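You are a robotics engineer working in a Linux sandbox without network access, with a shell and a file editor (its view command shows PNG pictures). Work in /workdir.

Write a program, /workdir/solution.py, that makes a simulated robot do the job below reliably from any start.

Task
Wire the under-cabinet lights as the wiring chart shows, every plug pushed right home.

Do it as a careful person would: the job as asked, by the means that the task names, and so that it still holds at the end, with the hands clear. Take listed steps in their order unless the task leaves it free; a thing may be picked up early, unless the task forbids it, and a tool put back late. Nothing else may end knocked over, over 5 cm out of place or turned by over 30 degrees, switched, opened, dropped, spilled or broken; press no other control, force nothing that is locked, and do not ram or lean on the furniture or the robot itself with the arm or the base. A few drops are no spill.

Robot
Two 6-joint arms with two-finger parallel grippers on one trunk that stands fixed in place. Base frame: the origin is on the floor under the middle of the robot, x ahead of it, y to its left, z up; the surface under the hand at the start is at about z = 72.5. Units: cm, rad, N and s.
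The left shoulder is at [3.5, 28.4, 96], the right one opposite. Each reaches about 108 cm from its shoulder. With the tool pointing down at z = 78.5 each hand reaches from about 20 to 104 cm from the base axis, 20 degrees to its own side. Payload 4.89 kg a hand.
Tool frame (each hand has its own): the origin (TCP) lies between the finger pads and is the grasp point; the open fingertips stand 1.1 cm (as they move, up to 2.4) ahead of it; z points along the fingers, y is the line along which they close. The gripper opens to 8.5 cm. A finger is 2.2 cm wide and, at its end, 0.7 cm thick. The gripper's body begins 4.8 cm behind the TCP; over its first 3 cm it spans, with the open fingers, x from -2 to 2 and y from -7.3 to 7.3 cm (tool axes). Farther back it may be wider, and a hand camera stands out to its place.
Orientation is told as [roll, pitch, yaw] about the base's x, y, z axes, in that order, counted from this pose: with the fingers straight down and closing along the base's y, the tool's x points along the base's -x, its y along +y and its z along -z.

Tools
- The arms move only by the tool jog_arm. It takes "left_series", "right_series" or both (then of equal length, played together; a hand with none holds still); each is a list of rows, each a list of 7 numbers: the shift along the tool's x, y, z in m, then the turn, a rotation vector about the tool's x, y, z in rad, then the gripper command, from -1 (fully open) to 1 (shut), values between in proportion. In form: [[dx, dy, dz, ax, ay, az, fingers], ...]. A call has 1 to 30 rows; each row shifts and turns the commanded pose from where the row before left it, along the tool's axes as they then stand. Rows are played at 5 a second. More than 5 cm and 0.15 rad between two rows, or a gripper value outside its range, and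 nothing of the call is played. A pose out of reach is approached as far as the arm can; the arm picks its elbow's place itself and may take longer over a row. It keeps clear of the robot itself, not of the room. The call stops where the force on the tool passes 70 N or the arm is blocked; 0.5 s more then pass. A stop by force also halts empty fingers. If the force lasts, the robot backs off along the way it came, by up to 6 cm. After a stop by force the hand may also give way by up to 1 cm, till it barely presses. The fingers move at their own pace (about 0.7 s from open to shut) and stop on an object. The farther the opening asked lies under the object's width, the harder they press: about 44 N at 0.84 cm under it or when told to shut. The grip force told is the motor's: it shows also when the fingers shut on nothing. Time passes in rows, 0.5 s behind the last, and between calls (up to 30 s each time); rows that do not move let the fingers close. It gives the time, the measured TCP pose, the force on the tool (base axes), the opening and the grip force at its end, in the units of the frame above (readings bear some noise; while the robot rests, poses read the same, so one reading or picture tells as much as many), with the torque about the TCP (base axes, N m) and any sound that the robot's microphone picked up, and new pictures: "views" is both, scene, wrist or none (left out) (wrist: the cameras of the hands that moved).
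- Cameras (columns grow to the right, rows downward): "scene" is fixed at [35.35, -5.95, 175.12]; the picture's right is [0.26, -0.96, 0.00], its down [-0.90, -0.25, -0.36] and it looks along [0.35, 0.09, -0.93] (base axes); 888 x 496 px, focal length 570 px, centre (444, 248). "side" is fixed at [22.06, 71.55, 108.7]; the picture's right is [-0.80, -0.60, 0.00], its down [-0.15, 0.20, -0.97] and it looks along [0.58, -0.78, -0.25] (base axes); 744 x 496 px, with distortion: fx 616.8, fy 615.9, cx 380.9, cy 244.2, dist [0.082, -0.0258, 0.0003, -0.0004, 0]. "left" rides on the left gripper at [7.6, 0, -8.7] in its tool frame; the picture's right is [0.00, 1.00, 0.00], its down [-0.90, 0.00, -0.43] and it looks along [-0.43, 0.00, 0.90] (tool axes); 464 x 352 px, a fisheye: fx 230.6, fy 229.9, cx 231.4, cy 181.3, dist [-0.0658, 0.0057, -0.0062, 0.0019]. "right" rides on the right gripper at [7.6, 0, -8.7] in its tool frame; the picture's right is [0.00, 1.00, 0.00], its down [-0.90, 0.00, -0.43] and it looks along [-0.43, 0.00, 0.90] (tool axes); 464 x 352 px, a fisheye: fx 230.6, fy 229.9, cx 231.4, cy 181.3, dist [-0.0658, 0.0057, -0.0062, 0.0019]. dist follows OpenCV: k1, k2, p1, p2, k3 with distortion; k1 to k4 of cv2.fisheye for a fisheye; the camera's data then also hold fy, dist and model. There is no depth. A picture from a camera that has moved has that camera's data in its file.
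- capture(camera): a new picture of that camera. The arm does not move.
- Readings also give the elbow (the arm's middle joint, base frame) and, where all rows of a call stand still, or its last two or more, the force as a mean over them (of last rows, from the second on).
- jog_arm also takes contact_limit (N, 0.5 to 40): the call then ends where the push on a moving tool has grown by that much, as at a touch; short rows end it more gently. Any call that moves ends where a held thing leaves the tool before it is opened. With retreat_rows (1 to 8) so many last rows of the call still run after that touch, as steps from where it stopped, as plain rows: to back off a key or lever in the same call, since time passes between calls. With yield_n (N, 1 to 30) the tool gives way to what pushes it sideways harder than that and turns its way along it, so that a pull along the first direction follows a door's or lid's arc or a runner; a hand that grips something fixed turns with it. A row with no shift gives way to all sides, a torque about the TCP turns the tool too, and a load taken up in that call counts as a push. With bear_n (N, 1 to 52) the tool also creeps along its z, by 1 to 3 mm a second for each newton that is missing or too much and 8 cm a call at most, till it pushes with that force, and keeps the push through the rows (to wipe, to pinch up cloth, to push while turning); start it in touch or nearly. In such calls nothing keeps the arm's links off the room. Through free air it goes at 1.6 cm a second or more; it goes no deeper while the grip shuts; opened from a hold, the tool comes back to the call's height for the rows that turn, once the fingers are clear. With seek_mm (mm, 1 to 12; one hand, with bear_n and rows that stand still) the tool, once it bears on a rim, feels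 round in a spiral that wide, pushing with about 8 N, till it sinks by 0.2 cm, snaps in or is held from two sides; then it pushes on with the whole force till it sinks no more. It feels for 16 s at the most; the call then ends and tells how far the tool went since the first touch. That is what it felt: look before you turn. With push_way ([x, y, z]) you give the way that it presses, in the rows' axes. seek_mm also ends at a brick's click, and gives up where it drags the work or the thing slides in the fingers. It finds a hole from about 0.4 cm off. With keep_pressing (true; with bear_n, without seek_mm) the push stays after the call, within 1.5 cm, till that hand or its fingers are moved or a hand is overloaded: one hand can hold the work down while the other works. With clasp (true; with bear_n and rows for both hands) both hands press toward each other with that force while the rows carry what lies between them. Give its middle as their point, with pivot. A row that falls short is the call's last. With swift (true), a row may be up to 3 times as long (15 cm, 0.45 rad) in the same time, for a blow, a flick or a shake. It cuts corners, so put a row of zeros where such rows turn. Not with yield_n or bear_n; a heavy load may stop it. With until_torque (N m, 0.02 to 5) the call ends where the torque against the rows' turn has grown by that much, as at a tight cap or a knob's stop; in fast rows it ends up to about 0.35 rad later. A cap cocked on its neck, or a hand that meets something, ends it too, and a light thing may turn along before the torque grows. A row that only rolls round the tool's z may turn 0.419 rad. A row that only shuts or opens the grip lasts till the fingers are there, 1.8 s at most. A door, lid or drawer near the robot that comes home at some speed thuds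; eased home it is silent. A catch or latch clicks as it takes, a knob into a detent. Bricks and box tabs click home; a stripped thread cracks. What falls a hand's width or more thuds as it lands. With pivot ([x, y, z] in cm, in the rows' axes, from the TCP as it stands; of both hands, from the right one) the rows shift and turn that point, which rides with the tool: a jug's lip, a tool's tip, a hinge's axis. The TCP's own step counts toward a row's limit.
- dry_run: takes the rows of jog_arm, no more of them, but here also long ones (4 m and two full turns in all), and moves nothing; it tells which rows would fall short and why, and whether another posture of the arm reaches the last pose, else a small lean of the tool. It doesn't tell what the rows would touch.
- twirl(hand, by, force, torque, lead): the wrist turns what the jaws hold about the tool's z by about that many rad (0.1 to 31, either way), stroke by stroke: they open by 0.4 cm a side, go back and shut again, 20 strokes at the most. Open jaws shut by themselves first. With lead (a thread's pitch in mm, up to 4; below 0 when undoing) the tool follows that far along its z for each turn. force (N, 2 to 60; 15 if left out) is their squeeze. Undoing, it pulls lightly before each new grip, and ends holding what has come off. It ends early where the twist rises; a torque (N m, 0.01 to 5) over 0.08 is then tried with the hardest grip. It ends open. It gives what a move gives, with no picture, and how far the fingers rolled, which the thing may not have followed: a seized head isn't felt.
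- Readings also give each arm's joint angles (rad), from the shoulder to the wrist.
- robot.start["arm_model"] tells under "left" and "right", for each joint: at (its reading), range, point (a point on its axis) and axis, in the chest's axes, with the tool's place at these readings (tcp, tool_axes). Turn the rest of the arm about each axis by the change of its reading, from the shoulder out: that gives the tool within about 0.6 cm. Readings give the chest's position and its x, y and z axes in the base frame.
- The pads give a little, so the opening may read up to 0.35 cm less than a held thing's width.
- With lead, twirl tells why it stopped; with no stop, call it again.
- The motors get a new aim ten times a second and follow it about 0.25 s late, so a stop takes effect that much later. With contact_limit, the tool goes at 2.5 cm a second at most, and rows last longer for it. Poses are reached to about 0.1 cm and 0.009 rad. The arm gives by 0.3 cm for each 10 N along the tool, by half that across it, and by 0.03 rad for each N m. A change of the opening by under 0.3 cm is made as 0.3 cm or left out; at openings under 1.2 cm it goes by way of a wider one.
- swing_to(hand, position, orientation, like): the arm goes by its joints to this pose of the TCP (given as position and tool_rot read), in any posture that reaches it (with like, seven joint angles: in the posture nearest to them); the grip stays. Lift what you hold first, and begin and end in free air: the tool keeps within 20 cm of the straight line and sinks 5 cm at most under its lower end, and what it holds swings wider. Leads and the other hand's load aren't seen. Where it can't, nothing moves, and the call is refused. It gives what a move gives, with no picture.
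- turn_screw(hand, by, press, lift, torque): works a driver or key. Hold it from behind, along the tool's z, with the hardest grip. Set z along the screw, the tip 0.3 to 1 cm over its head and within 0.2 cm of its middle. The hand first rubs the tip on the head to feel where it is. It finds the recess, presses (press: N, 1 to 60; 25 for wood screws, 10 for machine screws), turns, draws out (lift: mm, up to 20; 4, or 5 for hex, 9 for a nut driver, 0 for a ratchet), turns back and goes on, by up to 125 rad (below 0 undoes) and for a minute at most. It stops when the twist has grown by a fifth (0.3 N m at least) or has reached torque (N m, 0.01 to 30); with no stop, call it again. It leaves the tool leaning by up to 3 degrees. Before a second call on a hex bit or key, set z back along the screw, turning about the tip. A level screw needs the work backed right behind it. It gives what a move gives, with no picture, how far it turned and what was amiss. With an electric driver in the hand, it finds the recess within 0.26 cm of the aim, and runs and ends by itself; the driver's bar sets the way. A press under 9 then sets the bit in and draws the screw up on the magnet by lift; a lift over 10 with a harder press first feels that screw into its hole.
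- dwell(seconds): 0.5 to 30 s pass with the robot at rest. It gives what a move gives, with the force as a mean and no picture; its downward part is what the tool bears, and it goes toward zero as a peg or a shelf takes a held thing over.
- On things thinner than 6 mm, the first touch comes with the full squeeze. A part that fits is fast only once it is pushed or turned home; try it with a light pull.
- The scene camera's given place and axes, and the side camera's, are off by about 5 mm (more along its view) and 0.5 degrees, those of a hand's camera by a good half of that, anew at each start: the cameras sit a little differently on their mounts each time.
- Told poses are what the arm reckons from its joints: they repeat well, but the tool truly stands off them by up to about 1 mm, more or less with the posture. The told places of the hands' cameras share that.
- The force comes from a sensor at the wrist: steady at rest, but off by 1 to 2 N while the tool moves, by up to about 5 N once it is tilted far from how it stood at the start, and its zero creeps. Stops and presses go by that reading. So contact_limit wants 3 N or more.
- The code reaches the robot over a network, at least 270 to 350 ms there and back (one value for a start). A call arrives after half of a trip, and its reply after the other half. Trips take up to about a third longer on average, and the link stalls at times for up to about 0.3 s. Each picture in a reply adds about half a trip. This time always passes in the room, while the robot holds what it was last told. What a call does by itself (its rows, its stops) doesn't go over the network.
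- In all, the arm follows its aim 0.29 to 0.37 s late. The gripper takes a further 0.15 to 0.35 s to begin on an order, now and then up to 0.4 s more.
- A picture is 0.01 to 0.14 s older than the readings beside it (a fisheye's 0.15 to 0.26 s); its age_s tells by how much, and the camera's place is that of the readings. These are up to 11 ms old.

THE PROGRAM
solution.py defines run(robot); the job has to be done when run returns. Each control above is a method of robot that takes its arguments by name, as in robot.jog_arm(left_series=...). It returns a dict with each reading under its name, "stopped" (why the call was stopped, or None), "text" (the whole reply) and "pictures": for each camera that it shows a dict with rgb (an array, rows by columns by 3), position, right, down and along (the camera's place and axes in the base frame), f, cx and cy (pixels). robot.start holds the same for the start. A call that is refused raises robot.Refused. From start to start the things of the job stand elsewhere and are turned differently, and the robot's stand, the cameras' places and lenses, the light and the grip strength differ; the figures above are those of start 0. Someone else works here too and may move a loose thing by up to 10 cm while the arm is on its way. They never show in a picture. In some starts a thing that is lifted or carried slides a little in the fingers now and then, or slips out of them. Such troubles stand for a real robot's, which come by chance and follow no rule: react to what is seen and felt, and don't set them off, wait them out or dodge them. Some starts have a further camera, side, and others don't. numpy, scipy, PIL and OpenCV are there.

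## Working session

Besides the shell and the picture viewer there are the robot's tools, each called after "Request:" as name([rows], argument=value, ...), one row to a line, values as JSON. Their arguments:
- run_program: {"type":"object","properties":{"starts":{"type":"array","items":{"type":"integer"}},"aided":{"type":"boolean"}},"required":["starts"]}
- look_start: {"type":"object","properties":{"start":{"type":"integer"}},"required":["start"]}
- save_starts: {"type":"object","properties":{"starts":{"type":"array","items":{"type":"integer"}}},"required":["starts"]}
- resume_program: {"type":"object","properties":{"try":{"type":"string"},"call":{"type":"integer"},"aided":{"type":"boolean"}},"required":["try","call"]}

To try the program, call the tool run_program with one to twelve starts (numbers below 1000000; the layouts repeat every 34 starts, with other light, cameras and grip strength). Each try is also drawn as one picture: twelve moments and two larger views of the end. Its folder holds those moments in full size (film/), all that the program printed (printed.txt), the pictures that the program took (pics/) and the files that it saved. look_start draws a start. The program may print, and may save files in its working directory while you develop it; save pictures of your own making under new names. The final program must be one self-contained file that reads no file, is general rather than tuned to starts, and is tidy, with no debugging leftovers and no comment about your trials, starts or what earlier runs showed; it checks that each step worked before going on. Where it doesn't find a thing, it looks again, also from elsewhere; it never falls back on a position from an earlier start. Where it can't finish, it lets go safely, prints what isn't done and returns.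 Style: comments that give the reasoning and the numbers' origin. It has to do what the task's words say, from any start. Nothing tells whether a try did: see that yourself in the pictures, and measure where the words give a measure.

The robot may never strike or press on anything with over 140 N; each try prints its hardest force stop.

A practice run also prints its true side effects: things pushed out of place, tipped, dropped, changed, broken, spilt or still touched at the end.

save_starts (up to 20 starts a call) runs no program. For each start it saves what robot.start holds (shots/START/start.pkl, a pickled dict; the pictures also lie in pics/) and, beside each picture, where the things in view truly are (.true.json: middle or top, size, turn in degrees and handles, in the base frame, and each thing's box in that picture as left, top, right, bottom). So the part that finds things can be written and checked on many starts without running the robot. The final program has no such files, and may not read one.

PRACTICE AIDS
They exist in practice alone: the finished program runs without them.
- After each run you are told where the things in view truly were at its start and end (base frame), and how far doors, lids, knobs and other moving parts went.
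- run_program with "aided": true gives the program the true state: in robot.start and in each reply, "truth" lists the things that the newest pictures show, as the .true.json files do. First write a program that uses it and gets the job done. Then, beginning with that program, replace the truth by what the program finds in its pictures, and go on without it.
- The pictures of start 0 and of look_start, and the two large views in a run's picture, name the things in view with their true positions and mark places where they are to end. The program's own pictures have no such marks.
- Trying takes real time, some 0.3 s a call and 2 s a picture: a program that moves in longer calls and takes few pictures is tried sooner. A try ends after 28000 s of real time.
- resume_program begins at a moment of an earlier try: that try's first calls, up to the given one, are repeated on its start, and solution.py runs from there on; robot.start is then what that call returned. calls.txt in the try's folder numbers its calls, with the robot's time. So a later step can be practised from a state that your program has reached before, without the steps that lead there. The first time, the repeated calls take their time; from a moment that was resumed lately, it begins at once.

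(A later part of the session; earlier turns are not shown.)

```bash
cd /workdir && sed -n 1,420p solution.py
```

```text
"""Wire the under-cabinet lights: five leads, ten plugs, each pushed home into its socket.

The hand cameras find the rail and are calibrated on its socket holes. Then, plug by plug: look
at the bench, trace every cord to learn which plugs belong together, choose a plug that can be
gripped, and push it in until it snaps. The job ends when a last look shows every lead between
its two sockets and every plug is known to be home.

Lengths are in cm, angles in rad, forces in N.
"""
import contextlib
import itertools
from dataclasses import dataclass

import cv2
import numpy as np
from scipy import ndimage
from scipy.optimize import least_squares
from scipy.spatial.distance import cdist
from scipy.spatial.transform import Rotation

# The rail, in its own frame: the origin is on the bench under the splitter's IN socket, x points
# into the sockets, y to the left. Measured by triangulation in hand-camera pictures.
SOCKET_NAMES = ["DRIVER OUT", "DIMMER IN", "DIMMER OUT", "SPLITTER IN", "SPLITTER 1",
                "SPLITTER 2", "SPLITTER 3", "LIGHT 1", "LIGHT 2", "LIGHT 3"]
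SOCKET_Y = np.array([18.8, 11.2, 7.2, 0.0, -4.2, -7.8, -11.4, -21.8, -31.3, -40.8])
SOCKET_HEIGHT = 3.25
RAIL_ENDS = (-46.6, 30.0)
RAIL_DEPTH = 10.8
BENCH_DEPTHS = (24.0, 32.0)     # the bench ends between these distances before the sockets
BENCH_Z = 72.5                  # given with the task; the calibration refines it

# The wiring chart: colour, left socket, right socket.
CHART = [("black", 0, 1), ("red", 2, 3), ("white", 4, 7), ("white", 5, 8), ("white", 6, 9)]
COLOURS = ("black", "red", "white")
MATE = {s: t for _, a, b in CHART for s, t in ((a, b), (b, a))}
SOCKET_COLOUR = {s: colour for colour, a, b in CHART for s in (a, b)}

# A plug, along its axis from its middle, measured in the same pictures: the metal barrel's tip,
# the body's front and its rear shoulder, and the end of the tapered tail.
TIP, FRONT, SHOULDER, TAIL = 2.25, 1.3, -1.25, -2.25
PLUG_RADIUS, CORD_RADIUS = 0.65, 0.2
CORD_LENGTH = {"black": 28.0, "red": 29.3, "white": 36.1}    # tail to tail, as traced

# The hand. Nearly shut fingertips stand 2.43 ahead of the TCP (felt on the bench).
HANDS = ("left", "right")
SIDE = {"left": 1.0, "right": -1.0}
FINGER_REACH, FINGER_HALF_WIDTH, FINGER_THICKNESS = 2.43, 1.1, 0.7
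GRIP_AT = -0.3                  # along the plug: the fingers stay 0.5 off the socket's front
PLUG_WIDTHS = (1.1, 1.4)        # the pads give a little: a gripped plug reads 1.24,
CORD_WIDTHS = (0.08, 0.6)       # a cord 0.2 to 0.3
OPEN = 2.6                      # clears a plug by 0.65 a side and fits between sockets 3.6 apart
TOOL_DOWN = np.diag([-1.0, 1.0, -1.0])


class GiveUp(Exception):
    """The job can't be carried on."""


def heading(yaw):
    """Level unit vector(s) of a yaw."""
    yaw = np.asarray(yaw, float)
    return np.stack([np.cos(yaw), np.sin(yaw), np.zeros_like(yaw)], -1)


def wrap(angle):
    return (angle + np.pi) % (2 * np.pi) - np.pi


def up(height):
    return np.array([0.0, 0.0, height])


def tool_axes(angles):
    return Rotation.from_euler("xyz", angles).as_matrix() @ TOOL_DOWN


def pose(position, yaw=0.0, pitch=0.0):
    """A TCP pose as [x, y, z, roll, pitch, yaw]."""
    return np.array([*position, 0.0, pitch, yaw])


def shifted(tcp_pose, shift):
    return tcp_pose + np.r_[shift, 0.0, 0.0, 0.0]


@dataclass
class Rail:
    origin: np.ndarray
    yaw: float

    def point(self, x, y, z=0.0):
        """Base-frame place(s) of rail coordinates."""
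        x, y, z = (np.asarray(c, float)[..., None] for c in np.broadcast_arrays(x, y, z))
        return self.origin + x * heading(self.yaw) + y * heading(self.yaw + np.pi / 2) + z * up(1)

    def local(self, points):
        axes = np.array([heading(self.yaw), heading(self.yaw + np.pi / 2), up(1)])
        return (np.asarray(points) - self.origin) @ axes.T

    def socket(self, index):
        return self.point(0.0, SOCKET_Y[index], SOCKET_HEIGHT)


# ------------------------------------------------------------------------------------------------
# Arms
# ------------------------------------------------------------------------------------------------

class Arms:
    """Moves the hands to absolute poses.

    jog_arm steps from the commanded pose, which differs from the measured one under load, so
    the commanded pose is kept here.
    """

    def __init__(self, robot):
        self.robot = robot
        self.reading = dict(robot.start)
        self.aim = {hand: np.zeros(6) for hand in HANDS}
        self.aim = {hand: self.measured(hand) for hand in HANDS}
        self.gap = {hand: OPEN for hand in HANDS}
        self.sounds = []
        chest = np.array(robot.start["chest position"])
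        self.pivot = {hand: chest + robot.start["arm_model"][hand]["point"][0] for hand in HANDS}

    def measured(self, hand):
        angles = self.aim[hand][3:]
        return np.r_[self.reading[hand + "_position"],
                     angles + wrap(self.reading[hand + "_tool_rot"] - angles)]

    def force(self, hand):
        return np.array(self.reading[hand + "_force"])

    def opening(self, hand):
        return self.reading[hand + "_finger_gap"]

    # The arm's build, from robot.start["arm_model"]: upper arm and forearm make 81.7, the wrist
    # stands 13.4 beside their plane and has links of 10 and, up to the TCP, 24.2.

    def bearing(self, hand, place):
        """The yaw of the arm's plane when the hand stands upright at a place."""
        x, y, _ = place - self.pivot[hand]
        return np.arctan2(y, x) + SIDE[hand] * np.arcsin(min(1.0, 13.4 / np.hypot(x, y)))

    def spare_reach(self, hand, place):
        """By how much the arm could still stretch with the hand upright at a place."""
        wrist = place + up(24.2) - self.pivot[hand]
        return 81.7 - np.hypot(wrist @ heading(self.bearing(hand, place)) - 10.0, wrist[2])

    def _call(self, paths, **options):
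        """Plays up to 30 poses for each hand."""
        paths = {hand: [self.aim[hand], *path] for hand, path in paths.items()}
        series = {}
        for hand, path in paths.items():
            fingers = 1.0 - 2.0 * self.gap[hand] / 8.5
            rows = []
            for a, b in zip(path, path[1:]):
                back = tool_axes(a[3:]).T
                turn = Rotation.from_matrix(back @ tool_axes(b[3:])).as_rotvec()
                rows.append(np.r_[back @ (b - a)[:3] / 100, turn, fingers].tolist())
            series[hand + "_series"] = rows
        reply = self.robot.jog_arm(**series, **options)
        self.reading.update(reply)
        self.sounds.append(str(reply.get("heard", "")))
        for hand, path in paths.items():
            self.aim[hand] = self._aim_after(hand, path, reply["stopped"])
        return reply["stopped"]

    def _aim_after(self, hand, path, stopped):
        if not stopped:
            return path[-1]
        now = self.measured(hand)
        if "row's line" not in stopped:
            return now
        # A touch leaves the command on the path, as far along as the tool got.
        dense = np.concatenate([np.linspace(a, b, 50) for a, b in zip(path, path[1:])])
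        return dense[np.argmin(np.linalg.norm((dense - now) * [1, 1, 1, 10, 10, 10], axis=1))]

    def move(self, goals, step=4.5, settle=0, **options):
        """Moves hands in step with each other along straight legs through their goal poses.

        step is the longest row (jog_arm allows 5, and a turn of 0.15), and settle the number of
        still rows at the end. Returns why the move was stopped, or None.
        """
        path = [np.array([self.aim[hand] for hand in goals])]
        for poses in zip(*goals.values()):
            leg = np.array(poses) - path[-1]
            rows = max(np.linalg.norm(leg[:, :3], axis=1).max() / step,
                       np.abs(leg[:, 3:]).sum(1).max() / 0.14, 1)
            path += list(np.linspace(path[-1], poses, int(np.ceil(rows)) + 1)[1:])
        path = np.array(path[1:] + [path[-1]] * settle)
        for part in np.array_split(path, np.ceil(len(path) / 30)):
            stopped = self._call(dict(zip(goals, part.swapaxes(0, 1))), **options)
            if stopped:
                return stopped
        return None

    def go(self, hand, *poses, **options):
        return self.move({hand: poses}, **options)

    def hold(self, hand, rows=3, **options):
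        return self._call({hand: [self.aim[hand]] * rows}, **options)

    def grip(self, hand, gap):
        """Sets the fingers and waits out their lag and travel. Returns the opening."""
        self.gap[hand] = gap
        self.hold(hand, 4)
        return self.opening(hand)

    def trimmed(self, hand, tcp_pose):
        """The command that brings the measured pose, not just the aim, to tcp_pose nearby."""
        return tcp_pose + self.aim[hand] - self.measured(hand)

    def heard(self, sound):
        return any(sound in text for text in self.sounds)

    def forget(self, sound):
        self.sounds = [text for text in self.sounds if sound not in text]

    def picture(self, hand):
        return self.robot.capture(camera=hand)["pictures"][hand]


# ------------------------------------------------------------------------------------------------
# Hand cameras and the rail
# ------------------------------------------------------------------------------------------------

class Lens:
    """A hand camera's fisheye, at the told pose corrected by the error of its mount."""

    def __init__(self, picture, mount_error):
        told = np.array([picture["right"], picture["down"], picture["along"]], float)
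        self.position = np.asarray(picture["position"], float) + mount_error[:3] @ told
        self.axes = Rotation.from_rotvec(mount_error[3:]).as_matrix().T @ told
        self.focal = np.array([picture["f"], picture["fy"]])
        self.centre = np.array([picture["cx"], picture["cy"]])
        self.dist = np.asarray(picture["dist"], float)

    def project(self, points):
        q = (points - self.position) @ self.axes.T
        radius = np.maximum(np.hypot(q[..., 0], q[..., 1]), 1e-9)
        angle = np.minimum(np.arctan2(radius, q[..., 2]), 1.3)
        bent = angle * np.polyval([*self.dist[::-1], 1.0], angle ** 2)
        return q[..., :2] * (bent / radius)[..., None] * self.focal + self.centre


class View(Lens):
    """A picture, with a mask of the pixels that show the room and not the lens rim or the hand."""

    # Outline of one finger and its linkage at the opening OPEN, in focal lengths from the
    # picture's centre, with a margin of 0.03 for the camera's mount.
    HAND = np.array([(0.055, 0.06), (0.2, 0.06), (0.24, 0.2), (0.28, 0.25), (0.39, 0.25),
                     (0.83, 0.58), (0.83, 1.0), (0.0, 1.0), (0.0, 0.56), (0.07, 0.56)])

    def __init__(self, picture, mount_error):
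        super().__init__(picture, mount_error)
        self.picture = picture
        self.rgb = picture["rgb"].astype(np.float32)
        rows, columns = np.indices(self.rgb.shape[:2])
        off_axis = np.hypot(columns - self.centre[0], rows - self.centre[1]) / self.focal[0]
        self.clear = (off_axis < 0.98).astype(np.uint8)
        for side in (1, -1):
            outline = self.HAND * [side, 1] * self.focal + self.centre
            cv2.fillPoly(self.clear, [outline.round().astype(np.int32)], 0)

    def warp(self, grid, image=None):
        """The picture, or an image made of it, at a 2-D grid of points; and which are seen."""
        pixels = self.project(grid).astype(np.float32)
        values = cv2.remap(self.rgb if image is None else image, pixels, None, cv2.INTER_LINEAR,
                           borderMode=cv2.BORDER_REPLICATE)
        return values, cv2.remap(self.clear, pixels, None, cv2.INTER_NEAREST) > 0

    def sort_colours(self, rail):
        """Sets self.shares: how much of each pixel is black, red, white and dark, from 0 to 1.

        Colours are taken relative to the bench's wood, which takes out exposure and colour cast.
        So taken, white has 0.5 more blue than red and red 0.55 more red than green. Black is
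        0.7 darker than the wood and, unlike a deep shadow, has 0.4 of its red more blue. The
        black cord is too thin to show its hue, so it is followed by darkness alone.
        """
        x, y = np.meshgrid(np.arange(-22, -1, 0.5), np.arange(-46, 30, 0.5))
        colours, seen = self.warp(rail.point(x, y))
        wood = np.median(colours[seen], axis=0) if seen.any() else self.rgb.mean((0, 1))
        red, green, blue = np.moveaxis(self.rgb / wood, 2, 0)
        shade = np.maximum(1.0 - np.maximum(red, green), 0.0)
        dark = np.clip((shade - 0.26) / 0.38, 0.0, 1.0)
        neutral = np.clip((blue - red) / (red + 0.02) / 0.3, 0.0, 1.0)
        shares = [dark * (0.25 + 0.75 * neutral), (red - green - 0.05) / 0.4,
                  (blue - red - 0.15 * shade - 0.03) / 0.35, dark]
        self.shares = np.clip(np.dstack(shares), 0.0, 1.0)
        return self


def rail_template(x, y):
    """The rail's brightness from above: bench 0, dark plate -1, white parts 1."""
    plate = (x > 0) & (x < RAIL_DEPTH) & (y > RAIL_ENDS[0]) & (y < RAIL_ENDS[1])
    white = ((y > 5.0) & (y < 13.4) & (x < 7.0)) | ((y > -13.7) & (y < 2.1) & (x < 4.5))
    for light in SOCKET_Y[7:]:
        white |= (np.hypot(x - 6.0, y - light) < 3.5) | ((abs(y - light) < 1.35) & (x < 3.0))
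    return np.where(plate, np.where(white, 1.0, -1.0), 0.0).astype(np.float32)


def find_rail(views):
    """Matches the rail's pattern in a plan of the bench. Returns the rail and the correlation.

    The plan covers all that the arms can reach of the bench; near views count most in it.
    """
    cell = 0.5
    x, y = np.meshgrid(np.arange(45, 125, cell), np.arange(-90, 90, cell), indexing="ij")
    grid = np.dstack([x, y, np.full_like(x, BENCH_Z + 4.0)])  # between plate and housing tops
    total, weights = np.zeros(x.shape), np.full(x.shape, 1e-12)
    for view in views:
        colours, seen = view.warp(grid)
        grey = colours.mean(2)
        weight = seen / np.linalg.norm(grid - view.position, axis=2) ** 4
        total += weight * np.clip(grey / np.median(grey[seen]) - 1.0, -0.7, 0.4)
        weights += weight
    plan = (total / weights).astype(np.float32)
    u, v = np.meshgrid(np.arange(-16, 24, cell), np.arange(-52, 36, cell), indexing="ij")
    best = (-1.0, None)
    for yaw in np.radians(np.arange(-20, 21, 1.0)):
        cos, sin = np.cos(yaw), np.sin(yaw)
        along, across = cos * u + sin * v, cos * v - sin * u
        window = ((along > -2.0) & (along < RAIL_DEPTH + 1.0)).astype(np.float32)
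        match = cv2.matchTemplate(plan, rail_template(along, across), cv2.TM_CCOEFF_NORMED,
                                  mask=window)
        match = np.nan_to_num(match, nan=0.0, posinf=0.0, neginf=0.0)
        at = np.unravel_index(match.argmax(), match.shape)
        if match[at] > best[0]:
            best = (match[at], Rail(np.array([x[at] - u[0, 0], y[at] - v[0, 0], BENCH_Z]), yaw))
    return best[1], best[0]


def find_holes(view, rail, slack):
    """Pixels of the socket holes in a view, by socket, looked for within slack of their places.

    The holes are dark discs 0.6 wide in the white fronts. The picture is laid onto the plane of
    the fronts, where they are round, and the row of holes is matched as a whole so that the
    lettering above them isn't taken for one. The driver's is too dark to measure.
    """
    cell = 0.05
    span = np.arange(-round((slack + 0.8) / cell), round((slack + 0.8) / cell) + 1) * cell
    dy, dz = np.meshgrid(span, span)
    patches = {}
    for index in range(1, len(SOCKET_Y)):
        sight = rail.socket(index) - view.position
        distance = np.linalg.norm(sight)
        if distance > 24 or sight @ heading(rail.yaw) < 0.35 * distance:
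            continue                                        # too small or too foreshortened
        grid = rail.point(0.0, SOCKET_Y[index] + dy, SOCKET_HEIGHT + dz)
        colours, seen = view.warp(grid)
        grey = colours.mean(2)
        # A hole is darker than the darkest part of a ring round it.
        ring = np.min([ndimage.shift(grey, 0.7 / cell * heading(a)[:2], order=0, mode="nearest")
                       for a in np.arange(8) * np.pi / 4], axis=0)
        depth = (ring - cv2.GaussianBlur(grey, (0, 0), 0.12 / cell)) / (grey.max() + 1.0)
        usable = ndimage.minimum_filter(seen, round(1.2 / cell))
        patches[index] = (grid, grey, np.where(usable, np.maximum(depth, 0.0), 0.0))
    if not patches:
        return {}
    votes = sum(cv2.GaussianBlur(depth, (0, 0), 0.2 / cell) for _, _, depth in patches.values())
    at = np.argmax(votes * (np.maximum(abs(dy), abs(dz)) <= slack))
    near = np.hypot(dy - dy.flat[at], dz - dz.flat[at]) < 0.5
    holes = {}
    for index, (grid, grey, depth) in patches.items():
        peak = np.argmax(depth * near)
        if depth.flat[peak] < 0.2:                          # too faint for a hole
            continue
        disc = np.hypot(dy - dy.flat[peak], dz - dz.flat[peak]) < 0.6
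        dark = np.maximum(0.6 * np.percentile(grey[disc], 70) + 0.4 * grey.flat[peak] - grey, 0)
        holes[index] = view.project(np.average(grid[disc], axis=0, weights=dark[disc]))
    return holes


def fit_rail(sightings, rail):
    """Fits the rail's pose and one camera's mount error to (picture, holes) sightings.

    Returns both and each hole's miss in pixels. The priors are the task's: a hand camera is off
    by about 0.3 cm and 0.005 rad. Hole centres are good to about 0.2 pixels.
    """
    def misses(v):
        posed = Rail(v[:3], v[3])
        return np.array([Lens(picture, v[4:]).project(posed.socket(index)) - pixel
                         for picture, holes in sightings for index, pixel in holes.items()])

    def residuals(v):
        return np.r_[misses(v).ravel() / 0.2, v[4:7] / 0.3, v[7:] / 0.005, (v[2] - BENCH_Z) / 0.1]

    start = np.r_[rail.origin, rail.yaw, np.zeros(6)]
    v = least_squares(residuals, start, loss="soft_l1", f_scale=1.5, x_scale="jac").x
    return Rail(v[:3], v[3]), v[4:], np.linalg.norm(misses(v), axis=1)




# ------------------------------------------------------------------------------------------------
# Plugs and cords
# ------------------------------------------------------------------------------------------------

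@dataclass(eq=False)
class Plug:
    colour: str
    centre: np.ndarray
    yaw: float
    rise: float = 0.0           # of the tip above the level
    match: float = 0.0          # 1 for a perfect likeness, about 0.3 for a mere cord, 0 if unseen
    socket: int = None
    sureness: float = 0.0       # how much worse the views fit if its other end is elsewhere

    @property
    def axis(self):
        return np.cos(self.rise) * heading(self.yaw) + up(np.sin(self.rise))

    @property
    def flaw(self):
        """How far its match falls short of a plug's in full view.

        A plugged-in black one hardly shows against the dark rail.
        """
        usual = 0.65 if self.colour == "black" and self.socket is not None else 0.85
        return max(usual - self.match, 0.0)
```

```bash
cd /workdir && sed -n 420,860p solution.py
```

```text
        return max(usual - self.match, 0.0)

    def point(self, along, across=0.0):
        along, across = (np.asarray(c, float)[..., None] for c in (along, across))
        return self.centre + along * self.axis + across * heading(self.yaw + np.pi / 2)

    def coincides(self, other):
        return np.linalg.norm((self.centre - other.centre) * [1.0, 1.0, 0.3]) < 1.0


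@dataclass(eq=False)
class Lead:
    plugs: tuple
    cord: np.ndarray            # points from the first plug's tail to the second's
    cost: float                 # about the number of steps along it where no cord was seen

    @property
    def colour(self):
        return self.plugs[0].colour

    def other(self, plug):
        return self.plugs[plug is self.plugs[0]]

    def left_and_right(self):
        """The plugs in the order in which they can be plugged in without a loop in the cord."""
        first, second = self.plugs
        steps = np.diff(self.cord, axis=0)
        yaws = np.r_[first.yaw + np.pi, np.arctan2(steps[:, 1], steps[:, 0]), second.yaw]
        turn = wrap(first.yaw) + wrap(np.diff(yaws)).sum() - wrap(second.yaw)
        return (first, second) if turn > 0 else (second, first)


def plug_template(along, across, blur):
    """A plug's outline with a stub of cord, and where that counts: not on the shiny barrel."""
    radius = np.interp(along, [TAIL, SHOULDER], [CORD_RADIUS, PLUG_RADIUS])
    inside = np.minimum(radius - abs(across), FRONT - along)
    barrel = (along > FRONT + 0.1) & (along < TIP + 0.2) & (abs(across) < 0.45)
    window = (along > -3.6) & (along < 3.4) & (abs(across) < radius + 0.6) & ~barrel
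    return np.clip(0.5 + inside / (2 * blur), 0.0, 1.0), window


def fit_plug(views, guess, stiffness=(0.3, 0.3, 2.0, 0.5, 8.0)):
    """Fits a plug's pose to the views, near ones counting most, and rates the likeness.

    stiffness holds it to the guess along its axis, across it, in height, in yaw and in rise.
    """
    along, across = np.meshgrid(np.arange(-3.6, 3.4, 0.15), np.arange(-1.275, 1.3, 0.15))
    shape, window = plug_template(along, across, 0.17)
    if guess.socket is not None:
        window &= along < 0.3                               # farther on the rail is behind it
    channel = COLOURS.index(guess.colour)

    def posed(v):
        return Plug(guess.colour, guess.point(v[0], v[1]) + up(v[2]), guess.yaw + v[3],
                    guess.rise + v[4], socket=guess.socket)

    def samples(plug, view):
        # A round body's outline lies across both its axis and the line of sight.
        side = np.cross(plug.axis, plug.centre - view.position)
        grid = plug.point(along) + across[..., None] * side / np.linalg.norm(side)
        shares, seen = view.warp(grid, view.shares)
        shares = shares[window][:, :3]
        # A lead of another colour may lie on top and hide it.
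        hidden = np.delete(shares, channel, axis=1).max(1) * shape[window]
        return np.minimum(shares[:, channel] + 0.7 * hidden, 1.0), seen[window]

    weights = {view: samples(guess, view)[1] / np.linalg.norm(guess.centre - view.position) ** 6
               for view in views}
    total = sum(weights.values())
    if (total > 0).mean() < 0.7:
        return Plug(guess.colour, guess.centre, guess.yaw, guess.rise, 0.0, guess.socket)
    weights = {view: np.sqrt(weight / (total + 1e-30)) for view, weight in weights.items()
               if weight.sum() > 0.04 * total.sum()}

    def misfit(v):
        return np.concatenate([weight * (samples(posed(v), view)[0] - shape[window])
                               for view, weight in weights.items()])

    def residuals(v):
        return np.r_[misfit(v), v * stiffness]

    def slopes(v):
        steps = np.diag([0.06, 0.06, 0.06, 0.03, 0.03])     # about half a pixel
        return np.array([(residuals(v + s) - residuals(v - s)) / (2 * s.sum()) for s in steps]).T

    v = least_squares(residuals, np.zeros(5), slopes, max_nfev=8, ftol=3e-3).x
    plug = posed(v)
    plug.match = 1.0 - np.sum(misfit(v) ** 2) / np.sum(shape[window] ** 2)
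    return plug


class Bench:
    """The colour shares of several views, laid onto level planes in front of the rail.

    A cord shows sharply only on the plane at its own height, where the views agree.
    """

    CELL, LEVEL = 0.2, 0.6      # spacing within a plane (half a cord's width) and between planes
    HEIGHTS = (-0.5, 8.0)       # from a cord that sags over the edge to a loop that stands up
    STEP = 0.7                  # along a cord
    MISSING = 55.0              # the cost of a lead that isn't found: as if no step of it showed

    def __init__(self, views, rail):
        self.views, self.rail = views, rail
        x, y = np.meshgrid(np.arange(-46, 2, self.CELL), np.arange(-60, 44, self.CELL),
                           indexing="ij")
        self.corner = np.array([x[0, 0], y[0, 0], self.HEIGHTS[0]])
        planes = []
        for height in np.arange(*self.HEIGHTS, self.LEVEL):
            grid = rail.point(x, y, height)
            total, weights = np.zeros((*x.shape, 4), np.float32), np.full(x.shape, 1e-20)
            for view in views:
                shares, seen = view.warp(grid, view.shares)
                weight = seen / np.sum((grid - view.position) ** 2, axis=2) ** 3
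                total += weight[..., None] * shares
                weights += weight
            planes.append((total / weights[..., None]).astype(np.float32))
        self.shares = {colour: np.ascontiguousarray(np.stack(planes, 2)[..., channel])
                       for channel, colour in enumerate((*COLOURS, "dark"))}

    def share(self, colour, points):
        cells = (self.rail.local(points) - self.corner) / [self.CELL, self.CELL, self.LEVEL]
        return ndimage.map_coordinates(self.shares["dark" if colour == "black" else colour],
                                       cells.T, order=1, mode="nearest")

    def loose_plugs(self, colour, count):
        """Plugs fitted to the count places on the bench that look most like one, best first."""
        level = round((PLUG_RADIUS - self.HEIGHTS[0]) / self.LEVEL)
        plan = self.shares[colour][:, :, level].copy()
        x, y = np.indices(plan.shape) * self.CELL + self.corner[:2, None, None]
        plan[x > -0.5] = 0.0                                # the rail
        u, v = (np.indices((41, 41)) - 20) * self.CELL
        best, best_yaw = np.zeros(plan.shape), np.zeros(plan.shape)
        for yaw in np.arange(36) * np.pi / 18:
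            cos, sin = np.cos(yaw), np.sin(yaw)
            shape, window = plug_template(cos * u + sin * v, cos * v - sin * u, 0.2)
            match = (2 * cv2.filter2D(plan, -1, shape * window)
                     - cv2.filter2D(plan ** 2, -1, window * 1.0)) / np.sum(window * shape ** 2)
            best_yaw[match > best] = yaw
            best = np.maximum(best, match)
        best[x < -BENCH_DEPTHS[1]] = 0.0
        plugs = []
        for _ in range(count):
            at = best.argmax()
            if best.flat[at] < 0.3:
                break
            dx, dy, yaw = x - x.flat[at], y - y.flat[at], best_yaw.flat[at]
            best[(abs(dx * np.cos(yaw) + dy * np.sin(yaw)) < 2.8)
                 & (abs(dy * np.cos(yaw) - dx * np.sin(yaw)) < 0.9)] = 0.0
            centre = self.rail.point(x.flat[at], y.flat[at], PLUG_RADIUS)
            # A cord that passes its tip can make a plug look the other way round.
            for turn in (0.0, np.pi):
                guess = Plug(colour, centre, wrap(self.rail.yaw + yaw + turn))
                plugs.append(fit_plug(self.views, guess))
                if not 0.5 < plugs[-1].match < 0.9:
                    break
        return sorted(plugs, key=lambda plug: -plug.match)

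    def plug_at(self, index):
        """The likeliest plug sticking in a socket."""
        centre = self.rail.socket(index) - FRONT * heading(self.rail.yaw)
        guess = Plug(SOCKET_COLOUR[index], centre, self.rail.yaw, socket=index)
        return fit_plug(self.views, guess, stiffness=(3.0, 10.0, 20.0, 20.0, 40.0))

    def candidates(self, colour, count, sockets, latched):
        """What may be the count plugs of a colour, with a few to spare."""
        plugs = [self.plug_at(index) for index in sockets if SOCKET_COLOUR[index] == colour]
        plugs = [plug for plug in plugs if plug.flaw < 0.15 or plug.socket in latched]
        for plug in self.loose_plugs(colour, count + 4 - len(plugs)):
            known = any(plug.coincides(other) and (other.socket is not None
                                                   or plug.axis @ other.axis > 0.0)
                        for other in plugs)
            # What reaches into the rail is a plugged-in one, seen against the bench.
            if plug.match > 0.5 and self.rail.local(plug.point(TIP))[0] < 0.6 and not known:
                plugs.append(plug)
        return plugs[:count + 3]

    def trace(self, plug):
        """The likeliest paths of a plug's cord: for each step points, yaws, costs and parents.

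        A beam search. A step costs 1 where no thin line of the colour runs its way, and more
        for bending, since the cords are springy.
        """
        width = 500
        turns, climbs = (m.ravel() for m in np.meshgrid(np.arange(-5, 6) * 0.1, [-0.25, 0, 0.25]))
        bend_cost = (turns / 0.45) ** 2 + 0.06 * (climbs != 0)
        points, yaws, costs = plug.point(TAIL)[None], np.array([plug.yaw + np.pi]), np.zeros(1)
        beams = [(points, yaws, costs, [0])]
        while len(beams) * self.STEP < CORD_LENGTH[plug.colour] + 5.0:
            parents = np.repeat(np.arange(len(points)), len(turns))
            yaws = (yaws[:, None] + turns).ravel()
            climb = np.tile(climbs, len(points))
            points = points[parents] + heading(yaws) * np.sqrt(self.STEP ** 2 - climb ** 2)[:, None]
            points[:, 2] = BENCH_Z + np.clip(points[:, 2] + climb - BENCH_Z, *self.HEIGHTS)
            side = 0.55 * heading(yaws + np.pi / 2)
            line = self.share(plug.colour, points) - 0.5 * (
                self.share(plug.colour, points + side) + self.share(plug.colour, points - side))
            costs = (costs[:, None] + bend_cost).ravel() + 1.0 - np.tanh(line / 0.3)
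            # Of paths that have come to the same place and heading only the best goes on.
            order = np.argsort(costs)[:8 * width]
            keys = np.c_[points[order] / [0.25, 0.25, 0.5], yaws[order] / 0.15].round()
            firsts = np.unique(keys @ [1, 1e3, 1e6, 1e9], return_index=True)[1]
            keep = order[np.sort(firsts)[:width]]
            points, yaws, costs = points[keep], yaws[keep], costs[keep]
            beams.append((points, yaws, costs, parents[keep]))
        return beams

    @staticmethod
    def path(beams, step, at):
        cord = []
        for points, _, _, parents in beams[step::-1]:
            cord.append(points[at])
            at = parents[at]
        return np.array(cord[::-1])

    def join(self, plug, beams, end):
        """The cheapest lead from a traced plug to another.

        All cords of a colour are of one length, so a wrong turn at a crossing shows in that too.
        A true path meets the tail within a cord's width and 0.3 rad, at about that length.
        """
        length, options = CORD_LENGTH[plug.colour], []
        for step in range(round((length - 5.0) / self.STEP), len(beams)):
            points, yaws, costs, _ = beams[step]
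            miss = (end.point(TAIL) - points) * [1.0, 1.0, 0.4]
            ahead = miss @ end.axis
            totals = (costs + (np.sum(miss ** 2, axis=1) - 0.8 * ahead ** 2) / 0.4 ** 2
                      + (wrap(yaws - end.yaw) / 0.3) ** 2
                      + ((step * self.STEP + ahead - length) / 0.9) ** 2)
            options.append((totals.min(), step, totals.argmin()))
        cost, step, at = min(options)
        # Two clear plugs make a lead even where their cord can't be followed.
        cost = min(cost, 30.0 + 15.0 * cost / (cost + 100.0)) + 40.0 * (plug.flaw + end.flaw)
        return Lead((plug, end), self.path(beams, step, at), cost)

    def stray(self, plug, beams):
        """The lead of a plug whose twin isn't seen: that must lie where the cord's length ends."""
        step = round(CORD_LENGTH[plug.colour] / self.STEP)
        points, yaws, _, _ = beams[step]
        end = Plug(plug.colour, points[0] - TAIL * heading(yaws[0]), wrap(yaws[0]))
        return Lead((plug, end), self.path(beams, step, 0), self.MISSING)

    def leads(self, colour, sockets, latched):
        """The leads of a colour that explain the views best.

        sockets holds those that may have a plug in them, each with how far that plug is trusted
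        to be on one cord with the plug in its mate. Those in latched are known to have one,
        however faintly it shows.
        """
        count = sum(name == colour for name, _, _ in CHART)
        plugs = self.candidates(colour, 2 * count, sockets, latched)
        beams = {plug: self.trace(plug) for plug in plugs}
        twins = list(itertools.combinations(plugs, 2))
        clashes = [{a, b} for a, b in twins if a.coincides(b)]
        options = [min(self.join(a, beams[a], b), self.join(b, beams[b], a),
                       key=lambda lead: lead.cost) for a, b in twins]
        readings = []
        for size in range(count + 1):
            for leads in itertools.combinations(options, size):
                ends = {plug: lead.other(plug).socket for lead in leads for plug in lead.plugs}
                if len(ends) == 2 * size and not any(clash <= ends.keys() for clash in clashes):
                    trust = sum(sockets[plug.socket] for plug, end in ends.items()
                                if MATE.get(plug.socket, -1) == end)
                    cost = sum(lead.cost for lead in leads) + self.MISSING * (count - size) - trust
                    readings.append((cost, list(leads), ends))
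        least, leads, ends = min(readings, key=lambda reading: reading[0])
        # A plug's socket follows from its twin's, so only readings that differ in that matter.
        for plug in ends:
            plug.sureness = min(cost for cost, _, other in readings
                                if other.get(plug, -1) != ends[plug]) - least
        for plug in plugs:
            if len(leads) < count and plug.flaw < 0.15 and not any(
                    plug.coincides(end) for lead in leads for end in lead.plugs):
                leads.append(self.stray(plug, beams[plug]))
        return leads


# ------------------------------------------------------------------------------------------------
# Where the fingers have room
# ------------------------------------------------------------------------------------------------

@dataclass
class Grasp:
    """How to get the fingers round a plug: come down on its line, then slide along the bench."""
    entry: float                # along the plug from the grip, where they come down
    aside: float                # across it
    exit: float                 # along it, where the held plug is free to rise
    cost: float                 # 0 in the clear, 10 or more if a finger would land on something


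def cord_outline(cord):
    """A cord as a chain of balls: rows of x, y, z, radius."""
    points = np.linspace(cord[:-1], cord[1:], 3, endpoint=False).reshape(-1, 3)
    return np.c_[points, np.full(len(points), CORD_RADIUS)]


def plug_outline(plug):
    """A plug as a chain of balls. Where a plugged-in one stands, the fingers are 0.7 thicker."""
    along = np.arange(TAIL, TIP, 0.25)
    radii = np.interp(along, [TAIL, SHOULDER, FRONT - 0.3, FRONT + 0.3],
                      [CORD_RADIUS, PLUG_RADIUS, PLUG_RADIUS, 0.3])
    return np.c_[plug.point(along), radii + 0.7 * (plug.socket is not None)]


def plan_grasp(target, own_cord, cords, plugs, rail, reach=5):
    """The best grasp on target, entering up to reach from it, among other cords and plugs."""
    outer = OPEN / 2 + FINGER_THICKNESS

    def local(outlines):
        balls = np.concatenate([np.zeros((0, 4)), *outlines])
        offset = balls[:, :3] - target.point(GRIP_AT)
        return np.c_[offset @ heading(target.yaw), offset @ heading(target.yaw + np.pi / 2),
                     balls[:, 3]]

    def crowding(balls, places, aside=0.0, band=(0.0, outer)):
        """1 if a ball is in the band that the fingers cover between places, 0 if all are 0.4 off.

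        That is about how well the cords are traced.
        """
        along = np.maximum(min(places) - balls[:, 0], balls[:, 0] - max(places)) - FINGER_HALF_WIDTH
        across = abs(balls[:, 1] - aside)
        across = np.maximum(band[0] - across, across - band[1])
        gaps = np.hypot(np.maximum(along, 0.0), np.maximum(across, 0.0)) - balls[:, 2]
        return np.clip(1.0 - gaps.min(initial=1.0) / 0.4, 0.0, 1.0)

    own, cords = local(map(cord_outline, own_cord)), local(map(cord_outline, cords))
    loose = local(plug_outline(plug) for plug in plugs if plug.socket is None)
    fixed = local(plug_outline(plug) for plug in plugs if plug.socket is not None)
    grasps = []
    for entry, aside in itertools.product(range(-reach, reach + 1), (0.0, -0.35, 0.35)):
        # Another cord must not come between the fingers either, or the plug would lift it along.
        # One that the fingers push ahead of them as they slide stays outside.
        cost = (0.3 * abs(entry) + 0.5 * (entry > 0) + abs(aside)
                + 10.0 * crowding(cords, [entry], aside) + 1.5 * crowding(cords, [entry, 0], aside)
                + 10.0 * crowding(loose, [entry, 0], aside) + 20.0 * crowding(fixed, [entry, 0])
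                + 8.0 * crowding(own, [entry, 0], aside, band=(OPEN / 2, outer)))
        # At the height of the housings the open hand is 3.8 wide to either side.
        corners = target.point(GRIP_AT + max(entry, 0) + np.array([[1], [-1]]) * FINGER_HALF_WIDTH,
                               np.array([3.8, -3.8]))
        cost += 20.0 * np.clip(1.0 + rail.local(corners)[..., 0].max() / 0.4, 0.0, 1.0)
        grasps.append(Grasp(entry, aside, entry, cost))
    grasp = min(grasps, key=lambda candidate: candidate.cost)
    # The plug's nose sticks out ahead of the fingers: back it out from under any cord.
    nose = np.array([0.0, TIP - GRIP_AT - FINGER_HALF_WIDTH + 0.3])
    while -7.0 < grasp.exit <= 0 and crowding(cords, grasp.exit + nose, band=(0.0, 0.7)):
        grasp.exit -= 0.5
    return grasp


def hanging_cord(rail, colour, first, second):
    """About where a cord will hang once it is plugged into two sockets: a cubic of its length."""
    t = np.linspace(0.0, 1.0, 50)
    y = SOCKET_Y[first] + (SOCKET_Y[second] - SOCKET_Y[first]) * t ** 2 * (3 - 2 * t)
    arcs = [rail.point(TAIL - FRONT - depth * 4 * t * (1 - t), y, SOCKET_HEIGHT)
            for depth in np.arange(4.0, 16.0, 0.5)]
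    return min(arcs, key=lambda arc: abs(np.linalg.norm(np.diff(arc, axis=0), axis=1).sum()
                                         - CORD_LENGTH[colour]))


# ------------------------------------------------------------------------------------------------
# The job
# ------------------------------------------------------------------------------------------------

class Setback(Exception):
    """A step has failed; a new look at the bench will show how to go on."""


class Snag(Setback):
    """A plug is still held, but its way is blocked or its cord is caught."""


@dataclass
class Move:
    lead: Lead
    plug: Plug
    socket: int
    grasp: Grasp
    cost: float


class Job:
    # TCP heights over the bench. At HOVER the fingertips clear the housings (5.3 high) and the
    # plugged-in cords; from TRAVEL up the whole hand clears the dimmer's knob; CLEAR is higher
    # than a cord that is plugged in at both ends can be lifted.
    HOVER, TRAVEL, CLEAR = 8.6, 13.0, 18.0

    # Calibration stations: left hand's y, right hand's y, x, yaw, pitch, by the rail. Leaning
    # and turned, so that the holes show above the fingers and the mount's errors come apart.
    STATIONS = [(5, -34, 0.0, 0.0, -0.3), (9, -28, -1.5, 0.5, -0.6), (4, -34, -1.5, -0.5, -0.6),
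                (22, -12, -1.5, 0.0, -0.6)]

    # Lookouts: left hand's x, y and right hand's x, y. They zigzag, so that the height of a
    # cord shows whichever way it runs. The last two are for when something is in doubt.
    LOOKOUTS = [(-18, 18, -18, -24), (-8, 2, -8, -36), (-17, -4, -15, -42), (-7, 24, -7, -16)]

    # Where to try a plug, sideways and upward of the aim. A hole's mouth takes one about 0.2 off.
    # The fingers fix a plug's place sideways, so its height is the less certain.
    SEARCH = [(0.0, 0.0), (0.0, 0.3), (0.0, -0.3), (0.22, 0.0), (-0.22, 0.0), (0.0, -0.55)]

    SURE = 5.0                  # a pairing is trusted if any other has 5 more steps of unseen cord
    ROUNDS = 40                 # four for each plug

    def __init__(self, robot):
        self.arms = Arms(robot)
        self.rail, self.rails, self.mounts = None, {}, {}
        self.leads = []
        self.filled = {}        # sockets left with a plug in, and how sure its pairing was
        self.home = set()       # those whose plug is known to be right home
        self.presses = {}       # how often the others have been pressed on
        self.trouble = []       # places where a grasp has failed
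        self.snags = self.doubts = 0

    # ---- looking ----

    def travel(self, goals, **options):
        stopped = self.arms.move(goals, **options)
        if stopped:
            raise Setback(f"a move through free air was stopped: {stopped}")
        for hand in goals:      # unloaded, a hand stands where it is told to: no error builds up
            self.arms.aim[hand] = self.arms.measured(hand)

    def view(self, hand):
        return View(self.arms.picture(hand), self.mounts[hand]).sort_colours(self.rail)

    def locate_rail(self):
        """Looks ahead over the bench, from further places if the rail doesn't show."""
        views = []
        for x, y in ((78, 22), (72, 34), (80, 16)):
            self.travel({hand: [pose([x, y * SIDE[hand], BENCH_Z + 25.5], 0.0, -0.3)]
                         for hand in HANDS}, settle=1)
            views += [View(self.arms.picture(hand), np.zeros(6)) for hand in HANDS]
            self.rail, likeness = find_rail(views)
            if likeness > 0.55:     # nothing else here has the rail's row of white on dark
                return
        raise GiveUp("the rail was not found")

    def calibrate(self):
        """Fits the rail for each hand by itself, which takes in that arm's own small errors."""
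        sightings = {hand: [] for hand in HANDS}
        for back in (0.0, 1.5, -1.0):
            for *ys, x, yaw, pitch in self.STATIONS:
```

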